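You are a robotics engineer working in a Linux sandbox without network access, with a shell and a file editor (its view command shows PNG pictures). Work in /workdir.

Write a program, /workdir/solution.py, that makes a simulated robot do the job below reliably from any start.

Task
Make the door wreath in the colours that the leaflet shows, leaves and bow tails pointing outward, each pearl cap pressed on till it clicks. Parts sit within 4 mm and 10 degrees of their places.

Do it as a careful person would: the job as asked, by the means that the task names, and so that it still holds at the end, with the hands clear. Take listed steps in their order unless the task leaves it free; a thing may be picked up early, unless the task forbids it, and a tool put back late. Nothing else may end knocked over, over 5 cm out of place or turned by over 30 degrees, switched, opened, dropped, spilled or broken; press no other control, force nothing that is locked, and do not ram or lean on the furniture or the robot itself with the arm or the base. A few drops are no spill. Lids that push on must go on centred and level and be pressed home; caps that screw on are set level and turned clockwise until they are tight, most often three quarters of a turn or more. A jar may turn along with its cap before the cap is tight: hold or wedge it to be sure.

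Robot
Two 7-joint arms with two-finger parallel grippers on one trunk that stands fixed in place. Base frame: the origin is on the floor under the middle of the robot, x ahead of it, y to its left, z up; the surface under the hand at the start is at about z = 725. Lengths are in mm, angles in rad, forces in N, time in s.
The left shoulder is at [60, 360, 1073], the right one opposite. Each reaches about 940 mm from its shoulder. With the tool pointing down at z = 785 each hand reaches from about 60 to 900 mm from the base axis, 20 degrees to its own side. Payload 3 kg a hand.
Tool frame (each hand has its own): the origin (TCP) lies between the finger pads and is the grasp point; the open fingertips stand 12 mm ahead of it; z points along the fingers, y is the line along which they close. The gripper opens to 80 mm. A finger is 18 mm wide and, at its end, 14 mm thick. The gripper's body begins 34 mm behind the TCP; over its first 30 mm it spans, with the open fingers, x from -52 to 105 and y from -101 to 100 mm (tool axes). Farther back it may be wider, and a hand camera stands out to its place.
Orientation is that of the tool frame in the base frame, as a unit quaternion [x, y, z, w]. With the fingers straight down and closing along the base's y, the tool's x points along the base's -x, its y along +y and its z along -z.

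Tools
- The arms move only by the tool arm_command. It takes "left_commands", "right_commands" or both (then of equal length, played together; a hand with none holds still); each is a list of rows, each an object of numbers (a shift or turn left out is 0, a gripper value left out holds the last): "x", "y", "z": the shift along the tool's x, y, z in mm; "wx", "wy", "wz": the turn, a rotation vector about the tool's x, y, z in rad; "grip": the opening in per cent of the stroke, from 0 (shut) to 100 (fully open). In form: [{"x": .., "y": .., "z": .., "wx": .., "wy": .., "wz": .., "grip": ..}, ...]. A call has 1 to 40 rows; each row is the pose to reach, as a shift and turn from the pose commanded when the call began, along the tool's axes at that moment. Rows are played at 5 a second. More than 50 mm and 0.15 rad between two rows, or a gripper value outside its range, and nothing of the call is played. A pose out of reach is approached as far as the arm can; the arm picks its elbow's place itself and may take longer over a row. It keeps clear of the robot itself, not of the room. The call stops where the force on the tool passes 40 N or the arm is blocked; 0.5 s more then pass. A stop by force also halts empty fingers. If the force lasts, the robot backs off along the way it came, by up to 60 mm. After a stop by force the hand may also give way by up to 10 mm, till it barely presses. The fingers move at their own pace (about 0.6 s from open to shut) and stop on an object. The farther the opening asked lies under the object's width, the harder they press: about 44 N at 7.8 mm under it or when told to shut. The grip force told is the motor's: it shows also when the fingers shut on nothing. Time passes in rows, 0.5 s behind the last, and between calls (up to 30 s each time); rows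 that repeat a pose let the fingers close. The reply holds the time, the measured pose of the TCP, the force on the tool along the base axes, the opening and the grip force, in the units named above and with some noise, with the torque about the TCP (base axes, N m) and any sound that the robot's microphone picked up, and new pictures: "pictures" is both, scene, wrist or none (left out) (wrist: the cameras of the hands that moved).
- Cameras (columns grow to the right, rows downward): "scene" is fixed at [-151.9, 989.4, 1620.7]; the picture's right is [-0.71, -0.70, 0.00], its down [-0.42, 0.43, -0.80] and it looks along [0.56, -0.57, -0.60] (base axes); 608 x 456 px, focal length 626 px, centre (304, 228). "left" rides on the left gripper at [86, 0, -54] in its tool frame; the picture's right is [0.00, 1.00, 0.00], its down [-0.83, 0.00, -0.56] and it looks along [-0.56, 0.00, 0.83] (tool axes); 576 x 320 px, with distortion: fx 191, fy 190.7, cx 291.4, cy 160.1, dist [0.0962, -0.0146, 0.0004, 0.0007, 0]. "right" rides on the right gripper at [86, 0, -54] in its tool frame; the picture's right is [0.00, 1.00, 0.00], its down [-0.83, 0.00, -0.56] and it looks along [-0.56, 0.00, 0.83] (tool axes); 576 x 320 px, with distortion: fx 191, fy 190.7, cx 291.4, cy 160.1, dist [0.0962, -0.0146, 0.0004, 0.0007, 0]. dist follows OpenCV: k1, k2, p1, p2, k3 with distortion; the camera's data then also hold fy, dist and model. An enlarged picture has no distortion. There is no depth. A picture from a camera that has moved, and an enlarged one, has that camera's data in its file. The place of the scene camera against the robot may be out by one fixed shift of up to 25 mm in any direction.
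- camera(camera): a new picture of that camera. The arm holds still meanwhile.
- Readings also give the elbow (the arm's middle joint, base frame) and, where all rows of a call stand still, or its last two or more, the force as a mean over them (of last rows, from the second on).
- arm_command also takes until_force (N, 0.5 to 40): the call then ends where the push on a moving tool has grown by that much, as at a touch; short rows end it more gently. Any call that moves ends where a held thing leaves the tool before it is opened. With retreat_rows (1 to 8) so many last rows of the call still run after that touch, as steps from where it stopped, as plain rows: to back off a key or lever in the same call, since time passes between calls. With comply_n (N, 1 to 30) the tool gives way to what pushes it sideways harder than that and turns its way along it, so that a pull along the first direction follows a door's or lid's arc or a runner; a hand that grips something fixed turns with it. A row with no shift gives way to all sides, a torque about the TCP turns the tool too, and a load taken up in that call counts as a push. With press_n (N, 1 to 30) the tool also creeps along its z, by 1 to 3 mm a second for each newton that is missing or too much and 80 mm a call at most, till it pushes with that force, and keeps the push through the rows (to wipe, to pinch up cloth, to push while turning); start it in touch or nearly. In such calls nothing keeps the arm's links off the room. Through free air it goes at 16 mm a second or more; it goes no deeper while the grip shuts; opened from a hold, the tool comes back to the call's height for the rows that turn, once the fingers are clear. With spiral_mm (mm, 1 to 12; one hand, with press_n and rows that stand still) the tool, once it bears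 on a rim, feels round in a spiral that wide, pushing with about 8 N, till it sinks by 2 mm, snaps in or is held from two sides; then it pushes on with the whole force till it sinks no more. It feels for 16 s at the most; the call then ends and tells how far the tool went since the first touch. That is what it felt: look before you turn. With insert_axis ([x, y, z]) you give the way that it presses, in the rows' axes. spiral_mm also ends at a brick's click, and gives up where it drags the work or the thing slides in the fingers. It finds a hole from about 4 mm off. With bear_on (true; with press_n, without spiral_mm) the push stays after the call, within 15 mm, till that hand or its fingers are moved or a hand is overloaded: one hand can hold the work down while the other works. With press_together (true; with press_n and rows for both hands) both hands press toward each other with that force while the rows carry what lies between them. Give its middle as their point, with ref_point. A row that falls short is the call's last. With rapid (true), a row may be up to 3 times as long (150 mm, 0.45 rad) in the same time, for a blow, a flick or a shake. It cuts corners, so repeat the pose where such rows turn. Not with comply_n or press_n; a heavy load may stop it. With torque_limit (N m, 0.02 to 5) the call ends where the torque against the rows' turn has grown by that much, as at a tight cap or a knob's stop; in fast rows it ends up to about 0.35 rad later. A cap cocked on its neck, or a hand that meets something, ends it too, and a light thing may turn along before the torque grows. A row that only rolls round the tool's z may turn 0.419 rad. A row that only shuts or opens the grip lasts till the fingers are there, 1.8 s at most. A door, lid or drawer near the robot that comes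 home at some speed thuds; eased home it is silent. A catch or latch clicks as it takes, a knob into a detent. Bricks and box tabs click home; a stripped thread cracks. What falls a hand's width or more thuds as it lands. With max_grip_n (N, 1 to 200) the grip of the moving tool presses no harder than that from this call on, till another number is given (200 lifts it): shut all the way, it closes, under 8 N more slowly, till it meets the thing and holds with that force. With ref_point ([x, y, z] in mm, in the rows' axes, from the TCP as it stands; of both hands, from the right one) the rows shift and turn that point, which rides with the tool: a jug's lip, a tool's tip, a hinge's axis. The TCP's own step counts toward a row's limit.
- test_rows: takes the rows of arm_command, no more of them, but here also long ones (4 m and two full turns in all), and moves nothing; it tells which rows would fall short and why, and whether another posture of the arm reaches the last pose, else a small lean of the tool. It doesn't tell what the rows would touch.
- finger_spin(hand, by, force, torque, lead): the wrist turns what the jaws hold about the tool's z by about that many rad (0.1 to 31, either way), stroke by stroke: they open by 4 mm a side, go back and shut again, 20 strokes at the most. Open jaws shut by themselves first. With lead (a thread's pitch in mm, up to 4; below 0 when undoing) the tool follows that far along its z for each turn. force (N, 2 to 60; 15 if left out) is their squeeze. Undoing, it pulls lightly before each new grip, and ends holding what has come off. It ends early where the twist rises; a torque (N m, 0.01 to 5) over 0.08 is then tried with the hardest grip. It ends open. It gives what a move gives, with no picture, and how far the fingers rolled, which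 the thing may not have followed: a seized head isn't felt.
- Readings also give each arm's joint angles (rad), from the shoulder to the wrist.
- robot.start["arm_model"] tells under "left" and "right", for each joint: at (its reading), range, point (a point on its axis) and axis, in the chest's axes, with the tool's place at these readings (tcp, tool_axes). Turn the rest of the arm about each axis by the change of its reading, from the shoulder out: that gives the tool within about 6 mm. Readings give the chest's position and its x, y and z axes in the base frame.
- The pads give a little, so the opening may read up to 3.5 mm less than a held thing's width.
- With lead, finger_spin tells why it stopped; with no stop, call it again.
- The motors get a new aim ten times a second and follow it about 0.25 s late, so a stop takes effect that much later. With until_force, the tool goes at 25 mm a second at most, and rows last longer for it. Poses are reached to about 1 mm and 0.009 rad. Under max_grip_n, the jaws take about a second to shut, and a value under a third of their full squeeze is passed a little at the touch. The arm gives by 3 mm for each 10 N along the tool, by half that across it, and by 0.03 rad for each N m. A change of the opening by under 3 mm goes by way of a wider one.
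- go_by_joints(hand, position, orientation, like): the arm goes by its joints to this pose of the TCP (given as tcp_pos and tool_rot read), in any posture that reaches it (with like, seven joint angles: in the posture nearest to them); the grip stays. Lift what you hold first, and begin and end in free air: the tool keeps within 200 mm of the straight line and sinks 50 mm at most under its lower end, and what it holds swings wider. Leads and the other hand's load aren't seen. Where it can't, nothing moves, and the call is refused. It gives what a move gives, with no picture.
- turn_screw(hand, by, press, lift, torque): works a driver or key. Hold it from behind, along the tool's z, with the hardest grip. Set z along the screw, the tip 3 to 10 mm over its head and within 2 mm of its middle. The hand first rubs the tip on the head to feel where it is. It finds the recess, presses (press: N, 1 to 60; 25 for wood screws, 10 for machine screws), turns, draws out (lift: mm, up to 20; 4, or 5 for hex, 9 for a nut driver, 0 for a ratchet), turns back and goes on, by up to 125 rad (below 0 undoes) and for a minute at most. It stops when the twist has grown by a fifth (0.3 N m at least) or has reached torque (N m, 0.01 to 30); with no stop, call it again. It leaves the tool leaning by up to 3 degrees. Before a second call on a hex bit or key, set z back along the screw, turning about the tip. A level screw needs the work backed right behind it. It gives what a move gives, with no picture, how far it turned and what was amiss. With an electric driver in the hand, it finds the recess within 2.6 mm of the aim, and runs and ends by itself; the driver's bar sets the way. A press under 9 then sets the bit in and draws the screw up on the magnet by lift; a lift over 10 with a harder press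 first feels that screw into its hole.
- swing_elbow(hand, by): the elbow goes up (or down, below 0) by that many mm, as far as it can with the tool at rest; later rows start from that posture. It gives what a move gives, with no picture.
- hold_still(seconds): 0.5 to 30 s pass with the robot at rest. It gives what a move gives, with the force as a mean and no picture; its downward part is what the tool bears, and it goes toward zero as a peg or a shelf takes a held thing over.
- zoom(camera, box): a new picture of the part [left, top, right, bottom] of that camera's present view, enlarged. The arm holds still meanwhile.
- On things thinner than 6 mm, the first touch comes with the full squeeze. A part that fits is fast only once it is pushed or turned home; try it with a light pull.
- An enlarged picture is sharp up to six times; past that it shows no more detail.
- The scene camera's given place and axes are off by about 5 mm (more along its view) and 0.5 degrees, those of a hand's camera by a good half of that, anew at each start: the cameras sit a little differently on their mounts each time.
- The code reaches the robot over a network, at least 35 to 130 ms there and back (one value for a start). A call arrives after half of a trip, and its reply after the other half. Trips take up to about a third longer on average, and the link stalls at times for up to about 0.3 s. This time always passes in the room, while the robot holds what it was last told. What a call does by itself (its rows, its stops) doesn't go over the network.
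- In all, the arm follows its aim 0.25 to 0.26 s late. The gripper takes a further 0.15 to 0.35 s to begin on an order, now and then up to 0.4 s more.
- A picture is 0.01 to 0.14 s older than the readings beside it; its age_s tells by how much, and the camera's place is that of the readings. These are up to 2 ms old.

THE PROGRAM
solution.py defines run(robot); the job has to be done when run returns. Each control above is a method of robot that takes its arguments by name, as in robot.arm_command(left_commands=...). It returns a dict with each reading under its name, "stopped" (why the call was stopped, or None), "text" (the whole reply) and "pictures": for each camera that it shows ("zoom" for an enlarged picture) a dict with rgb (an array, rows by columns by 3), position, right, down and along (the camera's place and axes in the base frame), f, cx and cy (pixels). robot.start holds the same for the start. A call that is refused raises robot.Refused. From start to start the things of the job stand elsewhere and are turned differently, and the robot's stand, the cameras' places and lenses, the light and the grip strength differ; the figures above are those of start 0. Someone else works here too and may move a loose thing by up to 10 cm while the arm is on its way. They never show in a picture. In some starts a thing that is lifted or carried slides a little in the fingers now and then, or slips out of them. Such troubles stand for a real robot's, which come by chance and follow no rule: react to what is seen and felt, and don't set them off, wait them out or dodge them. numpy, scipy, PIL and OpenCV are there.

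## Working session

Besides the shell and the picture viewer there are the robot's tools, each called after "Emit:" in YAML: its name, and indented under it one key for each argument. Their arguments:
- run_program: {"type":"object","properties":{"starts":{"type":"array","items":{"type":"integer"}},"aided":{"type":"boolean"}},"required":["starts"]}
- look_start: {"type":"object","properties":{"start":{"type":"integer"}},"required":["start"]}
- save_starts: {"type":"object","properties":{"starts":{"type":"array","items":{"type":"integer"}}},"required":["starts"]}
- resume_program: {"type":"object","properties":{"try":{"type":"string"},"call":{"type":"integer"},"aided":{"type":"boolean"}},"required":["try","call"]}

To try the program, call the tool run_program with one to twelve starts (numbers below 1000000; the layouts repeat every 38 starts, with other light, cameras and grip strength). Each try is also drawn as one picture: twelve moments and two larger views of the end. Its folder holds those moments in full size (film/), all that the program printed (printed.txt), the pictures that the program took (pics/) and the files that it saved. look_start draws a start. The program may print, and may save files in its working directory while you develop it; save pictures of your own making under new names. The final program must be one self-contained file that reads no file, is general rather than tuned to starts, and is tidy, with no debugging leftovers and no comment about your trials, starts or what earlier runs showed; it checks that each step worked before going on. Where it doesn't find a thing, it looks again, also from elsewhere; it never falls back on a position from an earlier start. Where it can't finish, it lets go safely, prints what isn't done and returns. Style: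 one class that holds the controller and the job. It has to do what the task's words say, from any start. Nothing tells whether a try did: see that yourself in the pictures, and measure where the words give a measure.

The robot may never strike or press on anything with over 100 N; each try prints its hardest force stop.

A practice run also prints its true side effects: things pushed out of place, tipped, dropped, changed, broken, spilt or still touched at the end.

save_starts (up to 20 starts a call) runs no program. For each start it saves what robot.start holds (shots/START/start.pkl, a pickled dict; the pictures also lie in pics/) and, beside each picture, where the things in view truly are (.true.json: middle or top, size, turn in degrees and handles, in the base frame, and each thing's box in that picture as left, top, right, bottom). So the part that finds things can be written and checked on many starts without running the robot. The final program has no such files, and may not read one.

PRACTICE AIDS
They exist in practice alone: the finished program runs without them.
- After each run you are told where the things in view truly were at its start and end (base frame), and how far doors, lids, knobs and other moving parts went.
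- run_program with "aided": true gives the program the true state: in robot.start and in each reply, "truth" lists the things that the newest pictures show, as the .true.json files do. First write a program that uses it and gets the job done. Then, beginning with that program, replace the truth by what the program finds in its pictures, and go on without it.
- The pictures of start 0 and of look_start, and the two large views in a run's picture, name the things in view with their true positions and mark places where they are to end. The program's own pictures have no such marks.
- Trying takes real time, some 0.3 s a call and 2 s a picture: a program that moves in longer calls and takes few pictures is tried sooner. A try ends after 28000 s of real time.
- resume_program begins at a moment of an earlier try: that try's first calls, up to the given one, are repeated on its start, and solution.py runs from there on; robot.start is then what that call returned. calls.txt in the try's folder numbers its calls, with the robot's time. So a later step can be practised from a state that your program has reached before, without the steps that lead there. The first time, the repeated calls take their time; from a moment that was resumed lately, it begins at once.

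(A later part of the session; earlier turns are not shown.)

```bash
cd /workdir; cat dev/src/e_job.py
```

```text
    # ---- taking stock ----

    def survey(self):
        """Takes pictures of the whole table, each time from slightly different places, and maps them."""
        aside = (0, 55, 25)[self.surveys % 3]
        self.surveys += 1
        self.overviews = []
        for hand, lanes in (("left", (560, 330, 100)), ("right", (-100, -310))):
            for lane, y in enumerate(lanes):
                for x in (380, 570, 755)[::(-1) ** lane]:
                    self.travel(hand, shift(x, y + aside, 950) @ DOWN)
                    self.overviews.append(self.wide_view(hand))
        if not self.white_balance:
            self.balance_colours()
        self.draw_layers()
        if self.leaflet is None or self.wall is None:
            self.find_backdrop()
        ring = self.find_ring()
        if ring is None or self.leaflet is None:
            raise RuntimeError("the ring or the leaflet wasn't found")
        if not self.ring_measured or np.abs(offset(self.ring, ring) / [8, 8, 8, 1, 1, 0.1]).max() > 1:
            self.ring, self.ring_measured = ring, False
        self.take_stock()
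        self.map_is_fresh = True

    def take_stock(self):
        """Lists the loose parts on the map and works out where the hands may go."""
        self.boards = self.board_heights()
        self.loose = []
        for colour in KINDS:
            found = self.loose_parts(colour)
            if colour == "white":
                found += [self.part_at(spot) for spot in self.free_places(colour)]
                found.sort(key=lambda part: 0.4 * len(self.setbacks_of(part)) - min(part.likeness, 1.3))
                found = found[:len(PEGS) - sum(spot.filled for spot in self.places if spot.colour == colour)]
            self.loose += found
        things = np.vstack([place(self.ring, lathe((120, 0)))] + [part.point for part in self.loose if part.likeness >= 1])
        corners = np.r_[np.argwhere(self.tabletop), np.transpose(self.cells(things))][:, ::-1].astype(np.int32)
        self.tabletop = cv2.fillConvexPoly(self.tabletop.astype(np.uint8), cv2.convexHull(corners), 1) > 0
        unknown = np.clip(ndimage.distance_transform_edt(~self.tabletop) * CELL - 110, 0, 110)
        self.surroundings = np.maximum(self.backdrop_heights(5), TABLE + unknown)
        self.update_heights()

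    def part_at(self, spot):
        """A part that may be lying at a place on the wreath, where the map wouldn't show it."""
        point = place(self.ring @ spot.seat, FORMS[spot.colour].middle[None])
        return loose_part(spot.colour, point[0], point, 0.3)

    def calibrate_cameras(self):
        """Finds the exact places of the hand cameras from pictures of the bare ring."""
        views = []
        for hand in sorted(HANDS, key=self.parked.get):
            taken = []
            centre = self.ring[:3, 3] + [0, 0, 20]
            for distance in (200, 300, 200, 300):
                taken.append(self.look(hand, centre, 115, [distance - 20, distance + 20], taken))
            fittings = [(self.ring @ fitting(step))[:3, 3] + [0, 0, 20] for step in SOCKETS]
            for point in sorted(fittings, key=lambda point: np.linalg.norm(point - self.shoulder(hand)))[:3]:
                taken.append(self.look(hand, point, 65, (125, 145), taken[4:]))
            views += taken
        if self.calibrate(views) < 0.5:
            self.map_is_fresh = False
            raise RuntimeError("the ring doesn't look as expected")
        self.calibrated = self.ring_measured = True
        self.draw_layers()
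        self.fit_leaflet()
        self.take_stock()

    def measure_ring(self):
        """Fits the ring's pose to new pictures."""
        centre = self.ring[:3, 3] + [0, 0, 20]
        views = [self.look("left", centre, 125, (220, 300))]
        views.append(self.look("left", centre, 125, (220, 300), views))
        self.follow_ring(views, 9)
        self.ring_measured = True

    def follow_ring(self, views, reach=4):
        """Corrects the ring's pose by its sockets and pegs in some pictures, or else by all that is on it."""
        fittings, seated = self.wreath_bodies()
        spread = [5, 5, 0, 0, 0, 2]
        fit = self.align(views, fittings, self.ring, spread, reach, moved(self.ring, seated))
        if fit.share < 0.5:
            fit = max(fit, self.align(views, fittings + seated, self.ring, spread, 10), key=lambda fit: fit.share)
        if fit.share < 0.4:
            self.map_is_fresh = self.ring_measured = False
            self.heights = np.maximum(self.heights, TABLE + 50)
            raise RuntimeError("the ring isn't where it was")
        self.ring = fit.pose

    def read_leaflet(self):
        """Lists the places to fill, in the leaflet's order and colours."""
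        sheet = self.leaflet @ turn("y", LEAFLET.lean)
        views, order = [], None
        while order is None:
            if len(views) == 3:
                raise RuntimeError("the leaflet's colours can't be made out")
            views.append(self.look("left", place(sheet, np.array([[0, 105, 55]]))[0], 60, (240, 320), views, sheet[:3, 0]))
            order = self.blossom_order(views[-1])
        wanted = [("green", step) for step in SOCKETS] + [(order[abs(step) // 2 - 1], step) for step in PEGS]
        wanted += [("white", step) for step in PEGS] + [("red", 0)]
        self.places = [Record(colour=colour, step=step, seat=fitting(step) @ shift(z=FORMS[colour].seat),
                              pose=None, filled=False, clicked=False) for colour, step in wanted]

    def handiest(self, point):
        """The hand for which a point is neither too far nor too near."""
        spans = {hand: np.linalg.norm((point - self.shoulder(hand))[:2]) for hand in HANDS}
        return min(HANDS, key=lambda hand: max(spans[hand], 1700 - 3 * spans[hand]) + 100 * self.parked[hand])

    def locate(self, part):
        """Measures a loose part's pose from two sides; tells whether it is there."""
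        hand = self.handiest(part.point)
        views = [self.look(hand, part.point, part.form.radius + 16, (160, 220))]
        for _ in range(2):
            views.append(self.look(hand, part.point, part.form.radius + 16, (160, 220), views))
            for other in views[:-1]:
                fit = self.fit_part([other, views[-1]], part.colour, part.point)
                if fit and fit.share > (0.7 if part.colour == "white" else 0.55):
                    self.set_pose(part, fit.pose)
                    part.views = [other, views[-1]]
                    return True
        return False

    def set_pose(self, part, pose):
        part.pose, part.cloud = pose, place(pose, part.form.points)
        part.point = place(pose, part.form.middle[None])[0]
        self.update_heights()

    def resting_pose(self, spot):
        return self.ring @ spot.seat @ turn("x", -FORMS[spot.colour].droop)

    def sits_at(self, spot, pose):
        """Whether a pose is that of a part which sits well in its place; for a pearl cap, the click tells the rest."""
        error = np.linalg.inv(self.resting_pose(spot)) @ pose
        aside, high, lean = np.hypot(*error[:2, 3]), error[2, 3], np.degrees(np.arccos(min(error[2, 2], 1)))
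        if spot.colour == "white":
            return aside < 5 and -3 < high < 8 and lean < 35
        pitch = 360 / FORMS[spot.colour].sides
        yaw = (np.degrees(np.arctan2(error[1, 0], error[0, 0])) + pitch / 2) % pitch - pitch / 2
        return aside < 3 and abs(high) < 2.8 and lean < 6 and abs(yaw) < 8

    # ---- handling parts ----

    def pick(self, part, plan):
        """Takes a part and lifts it."""
        hand = plan.hand
        self.set_opening(hand, plan.width + PLAY)
        self.travel(hand, part.pose @ plan.grasp @ shift(z=-STANDOFF), plan.pick_joints)
        view = self.close_view(hand, part.point, part.form.radius + 10)
        bodies, screens = self.bodies(part.colour), self.screens(part.point)
        turning = 0 if part.colour == "white" else 3
        pose = self.align(part.views + [view], bodies, part.pose, [2, 2, 2] + [turning] * 3, 2.5, screens).pose
        part.pose = None
        if self.align([view], bodies, pose, [1, 1, 1, 1, 1, 1], 2, screens).share < 0.4:
            raise RuntimeError("it isn't where it was")
        tool = pose @ plan.grasp
        self.checked = False
        if self.slide(hand, tool, ease=2, until_force=5) > 3.2:
            self.withdraw(hand)
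            raise RuntimeError("the fingers met something on the way in")
        miss = offset(self.tool(hand), tool)
        stopped = all(self.set_opening(hand, 0, max_grip_n=part.form.force) for _ in range(2))
        width = self.opening(hand)
        if stopped or width < max(0.4 * plan.width, 3) or (plan.place and abs(width + 0.8 - plan.width) > 4):
            self.let_go(hand, plan.width + PLAY)
            raise RuntimeError(f"the grip is {width:.0f} mm wide")
        self.held = Record(hand=hand, part=part, pose=shift(miss[0], 0, miss[2]) @ np.linalg.inv(plan.grasp),
                           width=width, origin=tool, origin_joints=self.joints(hand))
        self.loose = [other for other in self.loose if other is not part]
        self.update_heights()
        self.lift(part.cloud)

    def lift(self, cloud):
        """Lifts the held part; one that reaches under the wreath's leaves or petals is drawn out first."""
        hand = self.held.hand
        outward = (cloud.mean(0) - self.ring[:3, 3]) * [1, 1, 0]
        beside = np.linalg.norm(outward) > 125
        if beside and any(cKDTree(cover[:, :2]).query(cloud[:, :2])[0].min() < 3 for cover in self.seated_clouds()):
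            self.slide(hand, shift(*25 * outward / np.linalg.norm(outward)) @ self.aims[hand], until_force=5)
        self.slide(hand, shift(z=STANDOFF) @ self.aims[hand], step=8)

    def withdraw(self, hand):
        self.slide(hand, self.aims[hand] @ shift(z=-STANDOFF), step=8)

    def let_go(self, hand, opening):
        """Opens the fingers and draws them back."""
        self.set_opening(hand, opening)
        self.withdraw(hand)

    def lay_down(self, play=PLAY - 2):
        """Leaves the held part loose where it is, opening the fingers by some play."""
        held, self.held = self.held, None
        self.loose.append(held.part)
        self.set_pose(held.part, self.tool(held.hand) @ held.pose)
        held.part.pose = None
        self.let_go(held.hand, held.width + play)

    def put_down(self, tool, joints, play=PLAY - 2):
        """Sets the held part on the table."""
        hand = self.held.hand
        self.travel(hand, shift(z=STANDOFF) @ tool, joints)
        if self.slide(hand, shift(z=7) @ tool, until_force=5) < 1:
            self.slide(hand, shift(z=-1) @ tool, step=1, until_force=3)
        self.lay_down(play)

    def measure_held(self):
        """Measures how the part sits in the fingers."""
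        held, form = self.held, self.held.part.form
        view = self.close_view(held.hand, place(self.tool(held.hand) @ held.pose, form.middle[None])[0], form.radius + 8)
        view.hidden = self.cover(view)
        pearl = held.part.colour == "white"
        spread, screens = [3, 0.4, 3, *form.sway, 1], self.screens(view.tool[:3, 3])
        fit = self.align([view], self.held_bodies(), view.tool, spread, 6, screens)
        if fit.share < 0.75:
            starts = [shift(x, 0, z) for x, z in ((4, -2), (-4, 2), (2, 4), (-2, -4))]
            starts += [] if pearl else [turn("y", pitch) for pitch in (-20, 20)]
            fits = [self.align([view], self.held_bodies(), view.tool @ start, spread, 4, screens) for start in starts]
            fit = max([fit] + fits, key=lambda fit: fit.share)
        if fit.share > (0.7 if pearl else 0.5):
            held.pose = np.linalg.inv(view.tool) @ fit.pose @ held.pose
        elif not pearl:
            raise RuntimeError("it can't be made out in the fingers")

    def insert(self, plan):
        """Takes the held part over its place, lines it up by sight, and lowers it by feel until it is home."""
        hand, form, spot = plan.hand, self.held.part.form, plan.place
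        seat = np.linalg.inv(self.ring) @ plan.target
        self.travel(hand, shift(z=HOVER) @ plan.target @ plan.grasp, plan.joints)
        for _ in range(3):
            self.measure_held()
            self.follow_ring([self.close_view(hand, (self.ring @ seat)[:3, 3], 65)])
            home = self.ring @ seat @ np.linalg.inv(self.held.pose)
            if self.clearance(home, plan.width, self.map_heights()) < -5:
                raise RuntimeError("it has slid too far in the fingers")
            self.snapped = False
            if self.slide(hand, shift(z=form.entry + 4) @ home, until_force=4) < 1:
                self.slide(hand, shift(z=-1.5) @ home, step=1.2, until_force=4)
                self.press_home(spot, home)
            if self.snapped or (self.tool(hand) - home)[2, 3] < 3.5:
                spot.pose, spot.clicked = np.linalg.inv(self.ring) @ plan.target @ turn("x", -form.droop), self.snapped
                if spot.colour == "white":
                    self.slide(hand, shift(z=1.2) @ self.aims[hand])
                return self.lay_down(6 if spot.colour == "white" else PLAY - 2)
            self.slide(hand, shift(z=HOVER) @ home)
        raise RuntimeError("it doesn't go in")

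    def press_home(self, spot, home):
        """Pushes the held part down as long as it gives; where it sticks high up, it feels round for the way in."""
        hand, pearl, short = self.held.hand, spot.colour == "white", np.inf
        for _ in range(3):
            before, short = short, (self.tool(hand) - home)[2, 3]
            stuck = before - short < 0.7
            if self.snapped or (stuck and short < 3.5) or (not pearl and short < 1.5):
                return
            self.push(hand, 14 if pearl else 8, **({"spiral_mm": 4} if stuck else {}))

    def click_pearl(self, spot):
        """Presses a pearl cap that stands on its peg home with the shut fingertips."""
        yaw, lean = grid(range(0, 360, 30), (0, -15, 15)).T
        top = self.ring @ spot.seat @ shift(z=FORMS[spot.colour].corners[:, 2].max())
        hand, tool, joints = self.reach_for(top @ turn("ZY", yaw, lean) @ DOWN @ shift(z=-12))
        self.set_opening(hand, 0)
        self.travel(hand, shift(z=15) @ tool, joints)
        self.snapped = self.checked = False
        self.slide(hand, shift(z=-1) @ tool, step=1.2, until_force=4)
        self.push(hand, 20)
        spot.clicked = self.snapped or (self.tool(hand) - tool)[2, 3] < 1.5
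        self.withdraw(hand)
        if not spot.clicked:
            raise RuntimeError("it doesn't click")

    def doubt_pearls(self):
        """Takes the pearl caps near the hands as no longer clicked home."""
        for spot in self.places:
            if min(np.linalg.norm((self.ring @ spot.seat - self.tool(hand))[:3, 3]) for hand in HANDS) < 70:
                spot.clicked = False

    def make_room(self, spot):
        """Draws the ring back by its hanger's side if the leaflet leaves the hand no room over a place."""
        options = FORMS[spot.colour].grasps
        upright = tilt(options.poses) < 11
        tools, heights = spot.seat @ options.poses[upright], ndimage.maximum_filter(self.surroundings, 3)
        rooms = [self.working_room(self.ring @ shift(y=-back) @ tools, options.widths[upright], heights).max()
                 for back in range(41)]
        if rooms[0] > 1 or max(rooms) <= 1:
            return
        back = np.argmax(np.minimum(rooms, 8))
        hand, tool, joints = self.reach_for(self.ring @ shift(0, -58, 17) @ turn("z", np.array([0, 180])) @ DOWN)
        way = -self.ring[:3, 1]
        self.set_opening(hand, 0)
        self.travel(hand, shift(z=STANDOFF) @ tool, joints)
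        self.ring_measured = False
        if self.slide(hand, tool, until_force=5) < 2:
            short = self.slide(hand, shift(*way * (back + 7)) @ tool, step=2, until_force=15)
            self.ring = shift(*way * max(back - short, 0)) @ self.ring
            self.slide(hand, shift(*way * -6) @ self.aims[hand])
        self.withdraw(hand)
        self.update_heights()
        self.measure_ring()

    def check_place(self, view, spot):
        """Ticks off a place if a picture shows its part sitting well there; otherwise it is left in doubt."""
        start, before, spot.pose = self.ring @ spot.pose, spot.pose, None
        spread = [2, 2, 2] + [0 if spot.colour == "white" else 4] * 3
        fit = self.align([view], self.bodies(spot.colour), start, spread, 5, self.screens(start[:3, 3]))
        spot.pose, spot.filled = before, False
        if (spot.clicked or spot.colour != "white") and fit.share > 0.5 and self.sits_at(spot, fit.pose):
            self.fill(spot, fit.pose)
        return spot.filled

    def fill(self, spot, pose):
        """Ticks off a place."""
        spot.filled, spot.pose = True, np.linalg.inv(self.ring) @ pose
        self.forget_parts_at(spot)

    def forget_parts_at(self, spot):
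        point = self.part_at(spot).point
        self.loose = [part for part in self.loose
                      if part.colour != spot.colour or np.linalg.norm((part.point - point)[:2]) > 25]
        self.update_heights()

    # ---- the job ----

    def free_places(self, colour):
        """The places of a colour that are still to be filled; a pearl goes only on top of a blossom."""
        bare = [spot.step for spot in self.places if not spot.filled and KINDS[spot.colour] == "blossom"]
        return [spot for spot in self.places
                if spot.colour == colour and not spot.filled and not (colour == "white" and spot.step in bare)]

    def get_ready(self):
        """Empties the hands and renews whatever isn't known any more."""
        if self.held:
            self.put_down(self.held.origin, self.held.origin_joints)
        if not self.map_is_fresh:
            self.survey()
        if not self.calibrated:
            self.calibrate_cameras()
        if not self.ring_measured:
            self.measure_ring()
        if not self.places:
            self.read_leaflet()

    def free_part(self, part, places):
        """For a part that is hemmed in: a plan once its neighbours are measured, or a neighbour to move away."""
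        near = [other for other in self.loose if 0 < np.linalg.norm(other.point - part.point) < 110]
        near.sort(key=lambda other: np.linalg.norm(other.point - part.point))
        near = [other for other in near if other.pose is not None or self.locate(other)]
        for candidate in [part] + near:
            plan = self.plan(candidate, places if candidate is part else [])
            if plan:
                return candidate, plan
        part.pose = None
        raise RuntimeError("no hand can take it")

    def next_part(self, colour, places):
        """The part to see to: one whose place is in doubt, else the loose one with the fewest setbacks."""
        for spot in places:
            if spot.pose is not None:
                self.forget_parts_at(spot)
                spot.pose = None
                self.loose.append(self.part_at(spot))
                return self.loose[-1]
        parts = [part for part in self.loose if part.colour == colour]
        if not parts:
            self.map_is_fresh = False
            raise RuntimeError("none is in sight")
        return min(parts, key=lambda part: (len(self.setbacks_of(part)), part.likeness < 0.9,
                                            np.linalg.norm(part.point - self.ring[:3, 3])))

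    def move_a_part(self, colour):
        """Takes one loose part of a colour to the wreath, or a step nearer to it."""
        places = self.free_places(colour)
        if colour == "red" and places[0].pose is None:
            self.make_room(places[0])
        part = self.next_part(colour, places)
        self.setbacks.append(Record(colour=colour, point=part.point, tool=np.zeros((4, 4))))
        if part.pose is None and not self.locate(part):
            self.map_is_fresh = False
            raise RuntimeError("it isn't where it was")
        spot = next((spot for spot in places if self.sits_at(spot, part.pose)), None)
        if spot is None:
            self.carry(part, places)
        elif colour == "white" and not spot.clicked:
            part.pose = None
            self.click_pearl(spot)
        else:
            self.fill(spot, part.pose)
        self.setbacks.pop()

    def carry(self, part, places):
        """Picks a part up, takes it to a place on the wreath or to a better spot, and looks whether it is home."""
        plan = self.plan(part, places)
        if plan is None:
            part, plan = self.free_part(part, places)
        self.setbacks[-1].tool = part.pose @ plan.grasp
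        self.pick(part, plan)
        if plan.place is None:
            part.moves += 1
            self.put_down(plan.target @ plan.grasp, plan.joints, 2 * PLAY)
        else:
            self.insert(plan)
            view = self.close_view(plan.hand, part.point, 60)
            self.follow_ring([view])
            if not self.check_place(view, plan.place):
                raise RuntimeError("it doesn't seem to be home")

    def inspect(self):
        """Looks the wreath over; a place that doesn't look right is left in doubt, to be seen to again."""
        points = np.array([(self.ring @ fitting(step))[:3, 3] + [0, 0, 25] for step in (0, 3, 6, -6, -3)])
        views = [self.look(self.handiest(point), point, 80, (160, 220), along=(0.4, 0, -0.9)) for point in points]
        self.follow_ring(views)
        for spot in self.places:
            if spot.filled and KINDS[spot.colour] != "blossom":
                nearest = np.argsort(np.linalg.norm(points - self.part_at(spot).point, axis=1))[:2]
                any(self.check_place(views[index], spot) for index in nearest)
        self.checked = True

    def clear_hands(self):
        """Sets down whatever is still held right where it is, and parks the arms."""
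        if self.held:
            hand = self.held.hand
            self.slide(hand, shift(z=TABLE - self.tool(hand)[2, 3]) @ self.aims[hand], until_force=4)
            self.lay_down()
        for hand in HANDS:
            self.park(hand)

    def attempt(self, name, *actions):
        """Runs some actions in turn; tells whether all went well."""
        try:
            for action in actions:
                action()
            return True
        except (RuntimeError, self.robot.Refused) as trouble:
            print(f"{name}: {trouble}")
            return False

    def fill_places(self):
        """Fills the free places colour by colour, trying again after a setback."""
        for colour in dict.fromkeys(spot.colour for spot in self.places):
            for _ in range(3 * len(self.free_places(colour)) + 6):
                if self.free_places(colour):
                    self.attempt(f"{colour} {KINDS[colour]}", self.get_ready, lambda: self.move_a_part(colour))

    def make_wreath(self):
        """Fills the places, then checks the whole wreath and puts right what is amiss."""
        ready = any(self.attempt("getting ready", self.get_ready) for _ in range(4))
        self.fill_places()
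        for _ in range(3):
            if ready and not self.checked:
                self.attempt("checking the wreath", self.get_ready, self.inspect)
                self.fill_places()
        any(self.attempt("clearing the hands", self.clear_hands) for _ in range(2))
        missing = [f"{spot.colour} {KINDS[spot.colour]}" for spot in self.places if not spot.filled]
        missing += [] if self.checked else ["the last check" if ready else "the whole wreath"]
        print("Not done: " + ", ".join(missing) if missing else "The wreath is done.")


def run(robot):
    WreathMaker(robot).make_wreath()
```

```bash
cd /workdir; cat dev/trace.py; cat dev/tr.sh; cat dev/sm.py; cat dev/ov.py; cat dev/off.py; cat dev/mock.py; ls runs/017*; ls runs/017*/59* | head -30
```

```text
# ---- development trace ----
import pickle, time, os, sys, traceback, resource
np.set_printoptions(suppress=True, precision=1, linewidth=220)
_T = open('trace.txt', 'w'); _S = Record(n=0, truth=[], k=0, t0=time.process_time(), rng=np.random.default_rng(), inject=0.0); os.makedirs('fits', exist_ok=True)
def _t(*a): print(*a, file=_T, flush=True)
def _p(T): return '%s y%.0f t%.0f' % (T[:3, 3], np.degrees(np.arctan2(T[1, 0], T[0, 0])), np.degrees(np.arccos(np.clip(T[2, 2], -1, 1))))
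def _d(a, b): o = offset(a, b); return np.r_[o[:3], np.degrees(o[3:])]
def _wrap(name):
    def deco(f):
        old = getattr(WreathMaker, name); setattr(WreathMaker, name, lambda self, *a, **k: f(old, self, *a, **k))
    return deco
class _Robot:
    def __init__(self, robot): self._r = robot; self.start = robot.start; self.Refused = robot.Refused
    def __getattr__(self, name):
        def f(**k):
            _S.n += 1; w = _S.w
            try: r = getattr(self._r, name)(**k)
            except Exception as e: _t('  #%d' % _S.n, name, 'REFUSED', e); raise
            if 'truth' in r and r['truth']: _S.truth = r['truth']
            h = k.get('hand') or ('left' if 'left_commands' in k else 'right' if 'right_commands' in k else None)
            heard = [l for l in r['text'].splitlines() if 'heard' in l]
            who = [f.name for f in traceback.extract_stack() if f.name not in ('<lambda>', '_', 'call', 'f')][-2:]
            if who[0] == 'push' and not h: h = _S.h
            _S.h = h
            if name == 'arm_command' or r['stopped'] or heard or (h and w.holds(h)):
                if h: _t('  #%d' % _S.n, '/'.join(who), h[0], np.array(r[h + '_tcp_pos']), 'F', np.array(r[h + '_contact_force']), 'w', r[h + '_grip_width'], r['stopped'] or '', *heard)
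                else: _t('  #%d' % _S.n, name, *heard)
            if 'like' in k and (r['stopped'] or np.abs(np.array(r[h + '_joint angles']) - k['like']).max() > 0.45): _t('     POSTURE #%d' % _S.n, w.joints(h), np.array(k['like']), np.array(r[h + '_joint angles']), np.array(k['position']))
            if 'press_n' in k: _t('     dt %.1f' % (r['clock'] - w.readings['clock']), [l for l in r['text'].splitlines() if not l.startswith(('left_', 'right_', 'clock', 'chest', 'heard'))])
            return r
        return f
@_wrap('__init__')
def _(old, self, robot): _S.w = self; old(self, _Robot(robot))
def _overlay(self, views, bodies, pose, tag, screens=()):
    ims = []
    for v in views[-3:]:
        im = v.rgb.copy(); e = self.edges(v, moved(pose, bodies), 1.5, screens)
        for p, f, g in zip(self.project(v, e.points)[0], e.found, e.gaps): cv2.circle(im, tuple(int(round(x)) for x in p), 1, (0, 255, 255) if f and abs(g) < .7 else (255, 0, 255), -1)
        ims.append(im)
    _S.k += 1; cv2.imwrite('fits/%03d_%s.jpg' % (_S.k, tag), np.hstack(ims)[:, :, ::-1])
def _dump(self, views, **k):
    vs = [Record(**{**{a: b for a, b in vars(v).items() if a not in ('scores', 'rgb', 'hidden')}, 'png': cv2.imencode('.png', v.rgb)[1], 'hid': np.packbits(v.hidden)}) for v in views]
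    pickle.dump({**dict(views=vs, wb=self.white_balance, me=self.mount_errors, ring=self.ring, places=self.places, truth=_S.truth), **k}, open('fits/%03d.pkl' % _S.k, 'wb'))
def _truth(colour, pose):
    pts = FORMS[colour].corners; mid = place(pose, ((pts.min(0) + pts.max(0)) / 2)[None])[0]
    ts = sorted([t for t in _S.truth if np.linalg.norm(mid - t['centre']) < 15 and KINDS[colour] in t['name']], key=lambda t: np.linalg.norm(mid - t['centre']))
    return ' truth-fit %s y%s t%s' % (ts[0]['centre'] - mid, ts[0]['yaw'], ts[0]['tilt']) if ts else ''
@_wrap('align')
def _(old, self, views, bodies, pose, spread, reach=5.0, screens=()):
    r = old(self, views, bodies, pose, spread, reach, screens); who = sys._getframe(2).f_code.co_name
    if who not in ('fit_part', 'fit_pearl', '<listcomp>'):
        _overlay(self, views, bodies, r.pose, who, screens); _dump(self, views, bodies=bodies, pose=pose, spread=spread, reach=reach, screens=screens)
        _t('  fit', _S.k, who, 'q%.2f' % r.share, _d(pose, r.pose), _truth(bodies[0][1], r.pose @ self.held.pose if who == 'measure_held' else r.pose) if who != 'follow_ring' else '')
    return r
@_wrap('measure_held')
def _(old, self):
    old(self)
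    if _S.inject and getattr(self.held, 'tested', 0) == 0 and _S.rng.random() < _S.inject:
        a = _S.rng.uniform(0, 6.28); d = _S.rng.uniform(2, 3.5) * np.array([np.cos(a), np.sin(a)]); self.held.pose = shift(*d) @ self.held.pose; _t('  INJECT', d)
    self.held.tested = 1
@_wrap('fit_part')
def _(old, self, views, colour, point):
    r = old(self, views, colour, point); _overlay(self, views, self.bodies(colour), shift(*point) if r is None else r.pose, 'locate'); _dump(self, views, colour=colour, point=point)
    _t('  fit', _S.k, 'locate', colour, point, 'q%.2f' % (r.share if r else 0), *(() if r is None else (_p(r.pose), 'low %.1f' % place(r.pose, FORMS[colour].corners)[:, 2].min(), _truth(colour, r.pose))))
    return r
@_wrap('plan')
def _(old, self, part, places):
    r = old(self, part, places)
    if r is None or r.place is None or r.cost > 3: pickle.dump({k: v for k, v in vars(self).items() if k in ('ring', 'places', 'boards', 'surroundings', 'tabletop', 'leaflet', 'wall', 'setbacks')} | dict(loose=[Record(**{a: b for a, b in vars(p).items() if a not in ('views', 'form')}, me=p is part) for p in self.loose]), open('fits/%03d_plan.pkl' % _S.k, 'wb'))
    _t('PLAN', '#%d' % _S.n, part.colour, 'NONE' if r is None else '%s to %s cost %.1f w %.0f tilt %.0f/%.0f grasp %s target %s' % (r.hand, r.place.step if r.place else 'RELAY', r.cost, r.width, tilt(part.pose @ r.grasp), tilt(r.target @ r.grasp), _p(r.grasp), _p(r.target)))
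    return r
@_wrap('take_stock')
def _(old, self):
    old(self); _t('STOCK #%d' % _S.n, _p(self.ring), 'leaflet', _p(self.leaflet), 'wall', None if self.wall is None else _p(self.wall), [sum(p.colour == c for p in self.loose) for c in KINDS], *[self.mount_errors[h] * [1, 1, 1, 57, 57, 57] for h in HANDS])
    _S.k += 1; _dump(self, self.overviews, leaflet=self.leaflet, wall=self.wall)
    im = np.repeat(np.clip((self.map_heights() - TABLE) * 5, 0, 255).astype(np.uint8)[..., None], 3, 2); cv2.imwrite('fits/%03d_map.png' % _S.k, im[::-1, ::-1])
@_wrap('attempt')
def _(old, self, name, *actions):
    def act():
        try:
            for action in actions: action()
        except Exception as e: _t('TROUBLE #%d' % _S.n, name + ':', e, [f.name for f in traceback.extract_tb(e.__traceback__) if f.name not in ('<lambda>', '_', 'act', 'f')]); raise
    r = old(self, name, act); _t('-- #%d' % _S.n, name, r, 'clock %.0f cpu %.0f rss %d' % (self.readings['clock'], time.process_time() - _S.t0, resource.getrusage(0).ru_maxrss >> 10)); return r
#!/bin/bash
# tr.sh run from to  (call numbers)
sed -e 's/stopped in row \([0-9]*\) ([a-z ]*): the force on the tool changed.*/STOP\1/' -e 's/; the commanded pose.*//' -e 's/  */ /g' -e 's/\[ /[/g' -e 's/ \]/]/g' /workdir/runs/${1/\//_start}/trace.txt | awk -v a=$2 -v b=$3 '{ if (match($0,/#[0-9]+/)) n=substr($0,RSTART+1,RLENGTH-1)+0; if (n>=a && n<=b) print }' | cut -c1-${4:-190}
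import sys,re,glob
def summary(d):
    out=[];cur="";last="   none";now=""
    for l in open(d+'/trace.txt'):
        prev,l=now,l.rstrip();now=l
        if l.startswith('STOCK'): cur+=' SURVEY'
        elif l.startswith('PLAN'):
            m=re.match(r'PLAN (#\d+) (\w+) (\w)\w+ to (\S+) cost (\S+) w (\d+) tilt (\S+)',l)
            cur+=' %s %s%s'%m.group(1,3,4)+(' c%s t%s'%m.group(5,7) if float(m[5])>2 else '') if m else ' NONE'
        elif l.startswith('  fit'):
            m=re.match(r'  fit (\d+) (\w+).* q(\d\.\d\d)',l);k={'locate':'L','pick':'P','measure_held':'H','follow_ring':'R','check_place':'C'}.get(m[2],m[2])
            if k=='H' and not cur.endswith(' i') and not re.search(r' H\d+:\S+$',cur): cur+=' i'
            v=re.search(r'q\d\.\d\d \[([^\]]*)\]',l);big=v and k in'HRC' and max(abs(float(x)) for x in v[1].split()[:3])
            if float(m[3])<.6 or big and big>2.5: cur+=' %s%s:%s'%(k,m[1],m[3][1:])+('/%.1f'%big if big and big>2.5 else '')
        elif 'INJECT' in l: cur+=' INJ'
        elif 'POSTURE' in l: cur+=' Q'+l.split()[1]
        elif 'passed its limit' in l and not l.startswith('TROUBLE'): cur+=' F40'+l.split()[0]
        elif 'lift/slide' in l and 'lift/slide' in prev: cur+=' DRAW'
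        elif 'press_home/push' in l: cur+='p'+('*' if 'snap' in l else '')
        elif 'click_pearl/push' in l: cur+=' CLICK'+('*' if 'snap' in l else '')
        elif 'make_room/set_op' in l: cur+=' PULL'
        elif l.startswith('TROUBLE'): cur+=' !'+re.sub(r' [a-z ]+:','',l[8:].split(' [')[0],count=1)[:70]
        elif 'heard' in l: cur+='*' if 'snap' in l else ' <%s>'%l.split('heard')[-1][2:22]
        elif l.startswith('--'):
            m=re.match(r'-- #\d+ (\w+) .*(True|False)',l);out.append(m[1][:3]+cur);cur='';last=l
    return out,last
if __name__=='__main__':
    for a in sys.argv[1:]:
        for d in sorted(glob.glob('/workdir/runs/'+a.replace('/','_start')+('' if '/' in a else '_*'))):
            out,last=summary(d);plain=[l for l in out if re.fullmatch(r'(\w{3} #\d+ [lr]-?\d (i|ip\*?|i\*)|get \S+ SURVEY \S+ SURVEY|che|cle)',l)]
            print(d[14:],len(plain),'plain;',last[3:]);print(' | '.join(l for l in out if l not in plain))
import sys,glob,cv2,numpy as np
# ov.py run:12,13 run:4 ...
ims=[]
for a in sys.argv[1:]:
    r,ks=a.split(':');r=r.replace('/','_start')
    for k in ks.split(','):
        f=glob.glob('/workdir/runs/%s/fits/%03d_*.jpg'%(r,int(k)))[0];im=cv2.imread(f)
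        for i in range(0,im.shape[1],576):
            s=im[:,i:i+576].copy();cv2.putText(s,r[4:].replace('start','s')+' '+f.split('/')[-1][:-4],(4,16),0,.55,(0,255,255),1);ims.append(s)
while len(ims)%3: ims.append(ims[0]*0)
cv2.imwrite('/workdir/dev/m1.png',np.vstack([np.hstack(ims[i:i+3]) for i in range(0,len(ims),3)]))
import sys,pickle,glob,time,types
import numpy as np,cv2
sys.path.insert(0,'/workdir/dev')
from build import source
np.set_printoptions(suppress=True,precision=2,linewidth=200)
S=types.ModuleType('S');exec(compile(source(),'/workdir/solution.py','exec'),S.__dict__)
START=pickle.load(open('/workdir/shots/0/start.pkl','rb'))
def blank(): return S.WreathMaker(types.SimpleNamespace(start=START))
def load(f):
    L=pickle.load(open(f,'rb'));w=blank()
    for v in L: v.hidden=w.cover(v)
    w.overviews=[v for v in L if v.tag=='survey'];w.balance_colours();w.ring,w.mount_errors=pickle.load(open(f[:-7]+'cal.pkl','rb'));w.draw_layers();w.find_backdrop()
    return w,L
def show(w,v,bodies,reach=1.5):
    im=v.rgb.copy();e=w.edges(v,bodies,reach)
    for p,f,g in zip(w.project(v,e.points)[0],e.found,e.gaps): cv2.circle(im,tuple(int(round(x)) for x in p),1,(0,255,255) if f and abs(g)<.7 else (255,0,255),-1)
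    return im
def save(ims,cols,name='dev/m1.png',k=1):
    ims=[cv2.resize(i,(int(576*k),int(320*k)),interpolation=cv2.INTER_AREA) if k else i for i in ims]
    while len(ims)%cols: ims.append(ims[0]*0)
    cv2.imwrite(name,np.vstack([np.hstack(ims[i:i+cols]) for i in range(0,len(ims),cols)])[:,:,::-1])
def yaw(T): return round(float(np.degrees(np.arctan2(T[1,0],T[0,0]))),2)
FILES=sorted(glob.glob('runs/01[01]_*/log.pkl'))
def restore(f):
    d=pickle.load(open(f,'rb'));w=blank()
    for v in d['views']:
        v.rgb=cv2.imdecode(v.png,-1);v.hidden=np.unpackbits(v.hid)[:v.rgb.shape[0]*v.rgb.shape[1]].reshape(v.rgb.shape[:2])>0;v.scores={}
    w.white_balance,w.mount_errors,w.ring=d['wb'],d['me'],d['ring']
    return w,d
"""kinematic dry run of the whole job: real maps, oracle vision"""
import sys;sys.path.insert(0,'/workdir/dev')
from off import *
from lay import things
import re,collections,traceback
R=S.Record;COL={'leaf':'green','ribb':'red','pear':'white','pink':'pink','yell':'yellow','purp':'purple'}
def sources():
    src={}
    for f in FILES: src[int(f.split('start')[1][:-8])]=f
    for d in sorted(glob.glob('runs/01[2-9]_*')+glob.glob('runs/0[2-9]*')):
        maps=sorted(glob.glob(d+'/fits/00[12]_map.png'))
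        if maps: src[int(d.split('start')[1])%38]=maps[-1].replace('_map.png','.pkl')
    return src
class Bot:
    class Refused(Exception): pass
    def __init__(s,start): s.start=start;s.n=0;s.r=dict(start);s.r['text']='';s.r['stopped']=None;s.legs=0
    def put(s,h,j):
        P=s.w.arm_frames(h,j[None])[0][0];s.r[h+'_joint angles']=j;s.r[h+'_tcp_pos']=P[:3,3];s.r[h+'_tool_rot']=S.Rotation.from_matrix(P[:3,:3]).as_quat();s.r[h+'_contact_force']=[0,0,0]
    def go_by_joints(s,hand,position,orientation,like):
        s.legs+=1;j=np.array(like);P=s.w.arm_frames(hand,j[None])[0][0]
        if np.linalg.norm(P[:3,3]-position)>1: print('   unreachable',hand,np.round(position),j);raise s.Refused('x')
        s.put(hand,j);return s.r
    def arm_command(s,**k):
        h='left' if 'left_commands' in k else 'right';row=k[h+'_commands'][-1]
        if 'grip' in row: s.r[h+'_grip_width']=row['grip']*.8 or s.width
        elif row:
            P=s.w.tool(h)@S.twist([row[a] for a in('x','y','z','wx','wy','wz')]);j,st=s.w.solve_arm(h,P[None],s.w.joints(h));s.put(h,j[0])
            if np.linalg.norm(s.r[h+'_tcp_pos']-P[:3,3])>3: print('   short %.0f'%np.linalg.norm(s.r[h+'_tcp_pos']-P[:3,3]),[f.name for f in traceback.extract_stack()][-5:-3])
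        s.r['text']='heard: snap' if 'press_n' in k else '';return s.r
    def hold_still(s,**k): return s.r
def run(n,f):
    bot=Bot(pickle.load(open(f'shots/{n}/start.pkl','rb')));w=bot.w=S.WreathMaker(bot);out=[]
    w.wide_view=lambda h:None;w.close_view=lambda *a:R(tool=w.tool(a[0]))
    if f:
        if f.endswith('log.pkl'): o,_=load(f)
        else: o,d=restore(f);o.overviews=d['views'];o.draw_layers();o.find_backdrop()
    class Stop(Exception): pass
    def draw():
        if not f: raise Stop
        w.layers=o.layers;w.fit_leaflet=lambda:setattr(w,"leaflet",o.leaflet)
    w.balance_colours=lambda:None;w.draw_layers=draw;w.calibrate=lambda v:1;w.follow_ring=lambda *a:None;w.measure_held=lambda:None;w.blossom_order=lambda v:['pink','yellow','purple']
    w.align=lambda views,bodies,pose,*a:R(pose=pose,share=1);T=things(n);moved={}
    def fit(views,c,point):
        for q in moved.get(c,[]):
            if np.linalg.norm(S.place(q,S.FORMS[c].middle[None])[0]-point)<5: return R(pose=q,share=1)
        t=min([t for t in T if COL.get(t['name'][:4])==c]+[dict(centre=[0,0,0])],key=lambda t:np.linalg.norm(point-t['centre']))
        if np.linalg.norm(point-t['centre'])>25: t=dict(centre=np.r_[point[:2],w.boards[w.cells(point)].clip(0,733)+9],yaw=0)
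        form=S.FORMS[c];Q=S.turn('z',t['yaw']+{'red':180,'green':0}.get(c,30))@form.rests[0];pts=form.corners;mid=(pts.min(0)+pts.max(0))/2
        return R(pose=S.shift(*(t['centre']-S.place(Q,mid[None])[0]))@Q,share=1)
    w.fit_part=fit
    def wrap(name,g): old=getattr(w,name);setattr(w,name,lambda *a,**k:g(old,*a,**k))
    def pick(old,part,plan):
        bot.width=plan.width-.8;(plan.place is None or plan.cost>2.5) and out.append('%s:%s%s(%.1f)'%(part.colour[0],plan.hand[0],plan.place.step if plan.place else 'R',plan.cost));old(part,plan)
    def lay(old,*a): h=w.held;moved.setdefault(h.part.colour,[]).append(w.tool(h.hand)@h.pose);old(*a)
    def route(old,*a):
        r=old(*a)
        if r[1]>0 and sys._getframe(2).f_code.co_name=='travel': out.append('risk%.1f@%s%s'%(r[1],sys._getframe(3).f_code.co_name,w.arm_frames(a[0],a[1][None])[0][0,:3,3].round()))
        return r
    def stock(old):
        keep=w.loose;old()
        if w.places: w.loose=keep;w.update_heights()
    wrap('pick',pick);wrap('lay_down',lay);wrap('route',route);wrap('take_stock',stock);t0=time.time()
    try: w.make_wreath()
    except Stop:
        for k in range(2):
            try: w.survey()
            except Stop: pass
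    import resource;print(n,"rss%d"%(resource.getrusage(0).ru_maxrss>>10),"legs",bot.legs,'%.0fs'%(time.time()-t0),' '.join(out),flush=True)
if __name__=='__main__':
    src=sources()
    for n in map(int,sys.argv[1:]): run(n,src.get(n))
runs/017_start113:
calls.txt
film
film.png
fits
pics
printed.txt
solution.py
trace.txt

runs/017_start36:
calls.txt
film
film.png
fits
pics
printed.txt
solution.py
trace.txt

runs/017_start38:
calls.txt
film
film.png
fits
pics
printed.txt
solution.py
trace.txt

runs/017_start45:
calls.txt
film
film.png
fits
pics
printed.txt
solution.py
trace.txt

runs/017_start50:
calls.txt
film
film.png
fits
pics
printed.txt
solution.py
trace.txt

runs/017_start59:
calls.txt
film
film.png
fits
pics
printed.txt
solution.py
trace.txt

runs/017_start80:
calls.txt
film
film.png
fits
pics
printed.txt
solution.py
trace.txt

runs/017_start84:
calls.txt
film
film.png
fits
pics
printed.txt
solution.py
trace.txt

runs/017_start86:
calls.txt
film
film.png
fits
pics
printed.txt
solution.py
trace.txt

runs/017_start89:
calls.txt
film
film.png
fits
pics
printed.txt
solution.py
trace.txt

runs/017_start96:
calls.txt
film
film.png
fits
pics
printed.txt
solution.py
trace.txt

runs/017_start98:
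calls.txt
film
film.png
fits
pics
printed.txt
solution.py
trace.txtls: cannot access 'runs/017*/59*': No such file or directory
```

```bash
cd /workdir; python dev/sm.py 017/59 | cut -c1-3500; python dev/sm.py 017/84 017/86 | cut -c1-2500
```

```text
017_start59 13 plain; #4773 clearing the hands True clock 7478 cpu 900 rss 342
gre #126 l-5 c3.4 t24/10 i | gre #203 rRELAY c3.7 t23/22 | gre #248 r1 c3.3 t3/25 i | pin #274 l2 P51:.29 P52:.00 !#278 it isn't where it was | pin #285 l2 c3.8 t32/30 i | pin L60:.53 L61:.48 L62:.40 !#315 it isn't where it was | pin SURVEY #371 l-2 i | whi #497 l-4 ip* <pop> !#519 it doesn't seem to be home | whi CLICK* | whi #571 l6 Q#579 !#582 it slipped in the fingers | whi SURVEY #636 l-4 i R122:.53 i R124:.49 R125:.58 i R127:.46 R128:.56 !#662 it doesn't go in | whi !#667 it slipped in the fingers | whi SURVEY L130:.00 L131:.00 L132:.00 !#724 it isn't where it was | whi SURVEY L134:.00 L135:.00 L136:.00 !#781 it isn't where it was | whi SURVEY #836 l-4 i !#862 it doesn't go in | whi #873 l-4 i !#899 it doesn't go in | whi #910 l-4 i !#936 it doesn't go in | whi #947 l-4 i !#973 it doesn't go in | whi L174:.00 L175:.00 L176:.00 !#987 it isn't where it was | whi SURVEY L178:.00 L179:.00 L180:.00 !#1045 it isn't where it was | whi SURVEY L182:.00 L183:.00 L184:.00 !#1103 it isn't where it was | whi SURVEY L186:.00 L187:.00 L188:.00 !#1161 it isn't where it was | whi SURVEY #1215 l-4 i !#1241 it doesn't go in | whi #1252 l-4 i !#1278 it doesn't go in | whi #1289 l-4 i !#1315 it doesn't go in | whi #1326 l-4 i !#1352 it doesn't go in | whi L226:.00 L227:.00 L228:.00 !#1366 it isn't where it was | whi SURVEY L230:.00 L231:.00 L232:.00 !#1424 it isn't where it was | whi SURVEY L234:.00 L235:.00 L236:.00 !#1482 it isn't where it was | whi SURVEY L238:.00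 L239:.00 L240:.00 !#1539 it isn't where it was | red SURVEY #1593 r0 i | whi #1634 l-4 i !#1660 it doesn't go in | whi #1671 l-4 i !#1697 it doesn't go in | whi #1708 l-4 i R280:.57 i !#1734 it doesn't go in | whi #1745 l-4 Q#1753 !#1756 it slipped in the fingers | whi SURVEY #1810 l-4 i !#1836 it doesn't go in | whi #1847 l-4 i R304:.58 i !#1873 it doesn't go in | whi L307:.00 L308:.00 L309:.00 !#1887 it isn't where it was | whi SURVEY #1942 l-4 i R319:.59 !#1968 it doesn't go in | whi L320:.00 L321:.00 L322:.00 !#1982 it isn't where it was | whi SURVEY L324:.00 L325:.00 L326:.00 !#2040 it isn't where it was | whi SURVEY L328:.00 L329:.00 L330:.00 !#2097 it isn't where it was | whi SURVEY L332:.00 L333:.00 L334:.00 !#2155 it isn't where it was | whi SURVEY L336:.00 L337:.00 L338:.00 !#2214 it isn't where it was | whi SURVEY L340:.00 L341:.00 L342:.00 !#2271 it isn't where it was | whi SURVEY L344:.00 L345:.00 L346:.00 !#2329 it isn't where it was | whi SURVEY #2384 l-4 i R352:.56 i R354:.52 i R356:.53 !#2410 it doesn't go in | whi #2421 l-4 i !#2447 it doesn't go in | whi #2458 l-4 i R370:.59 i !#2484 it doesn't go in | whi #2495 l-4 i !#2521 it doesn't go in | whi L384:.00 L385:.00 L386:.00 !#2535 it isn't where it was | whi SURVEY L388:.00 L389:.00 L390:.00 !#2593 it isn't where it was | che SURVEY | whi L401:.00 L402:.00 L403:.00 !#2666 it isn't where it was | whi SURVEY L405:.00 L406:.00 L407:.00 !#2722 it isn't where it was | whi SURVEY L409:.00 L410:.00 L411:.00 !#2780 it isn't where it was | whi SURVEY L413:.00 L414:.00 L415:.00 !#2838 it isn't where it was | whi SURVEY L417:.00 L418:.00 L419:.00 !#2896 it isn't where it was | whi SURVEY L421:.00 L422:.00 L423:.00 !#2953 it isn't where it was | whi SURVEY #3008 l-4 c4.0 t5/5 i !#3034 it doesn't go in | whi #3045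 l-4 c4.0 t10/10 i R438:.54 i R440:.51 i R442:.50 !#3071 it doesn't go in | whi #3082 l-4 c2.9 t0/0 i !#3108 it doesn't go in | whi #3119 l-4 c3.3 t0/0 i !#3145 it doesn't go in | whi L461:.00 L462:.00 L463:.00 !#3159 it is
017_start84 20 plain; #768 clearing the hands True clock 1354 cpu 129 rss 320
gre #153 r5 c6.3 t37/30 i | gre #178 r-5 c3.0 t8/30 ip | whi #422 lRELAY c12.2 t3/10 | whi #441 rRELAY c11.7 t4/10 | whi #462 rRELAY c11.6 t2/0 | whi #481 rRELAY c11.6 t2/0 | whi #500 rRELAY c11.6 t1/0 | whi #519 rRELAY c11.7 t3/10 | whi #537 rRELAY c11.3 t18/52
017_start86 18 plain; #712 clearing the hands True clock 1255 cpu 104 rss 337
pin #287 l-2 !#295 the grip is 0 mm wide | pur #378 l-6 ipp | whi #462 lRELAY c12.6 t19/30 | whi #482 rRELAY c11.9 t13/0 | whi #502 lRELAY c11.0 t21/54 | whi #582 l2 Q#585 ip* | red #671 r0 c3.4 t21/20 ip | che C157:.56 C158:.44
```

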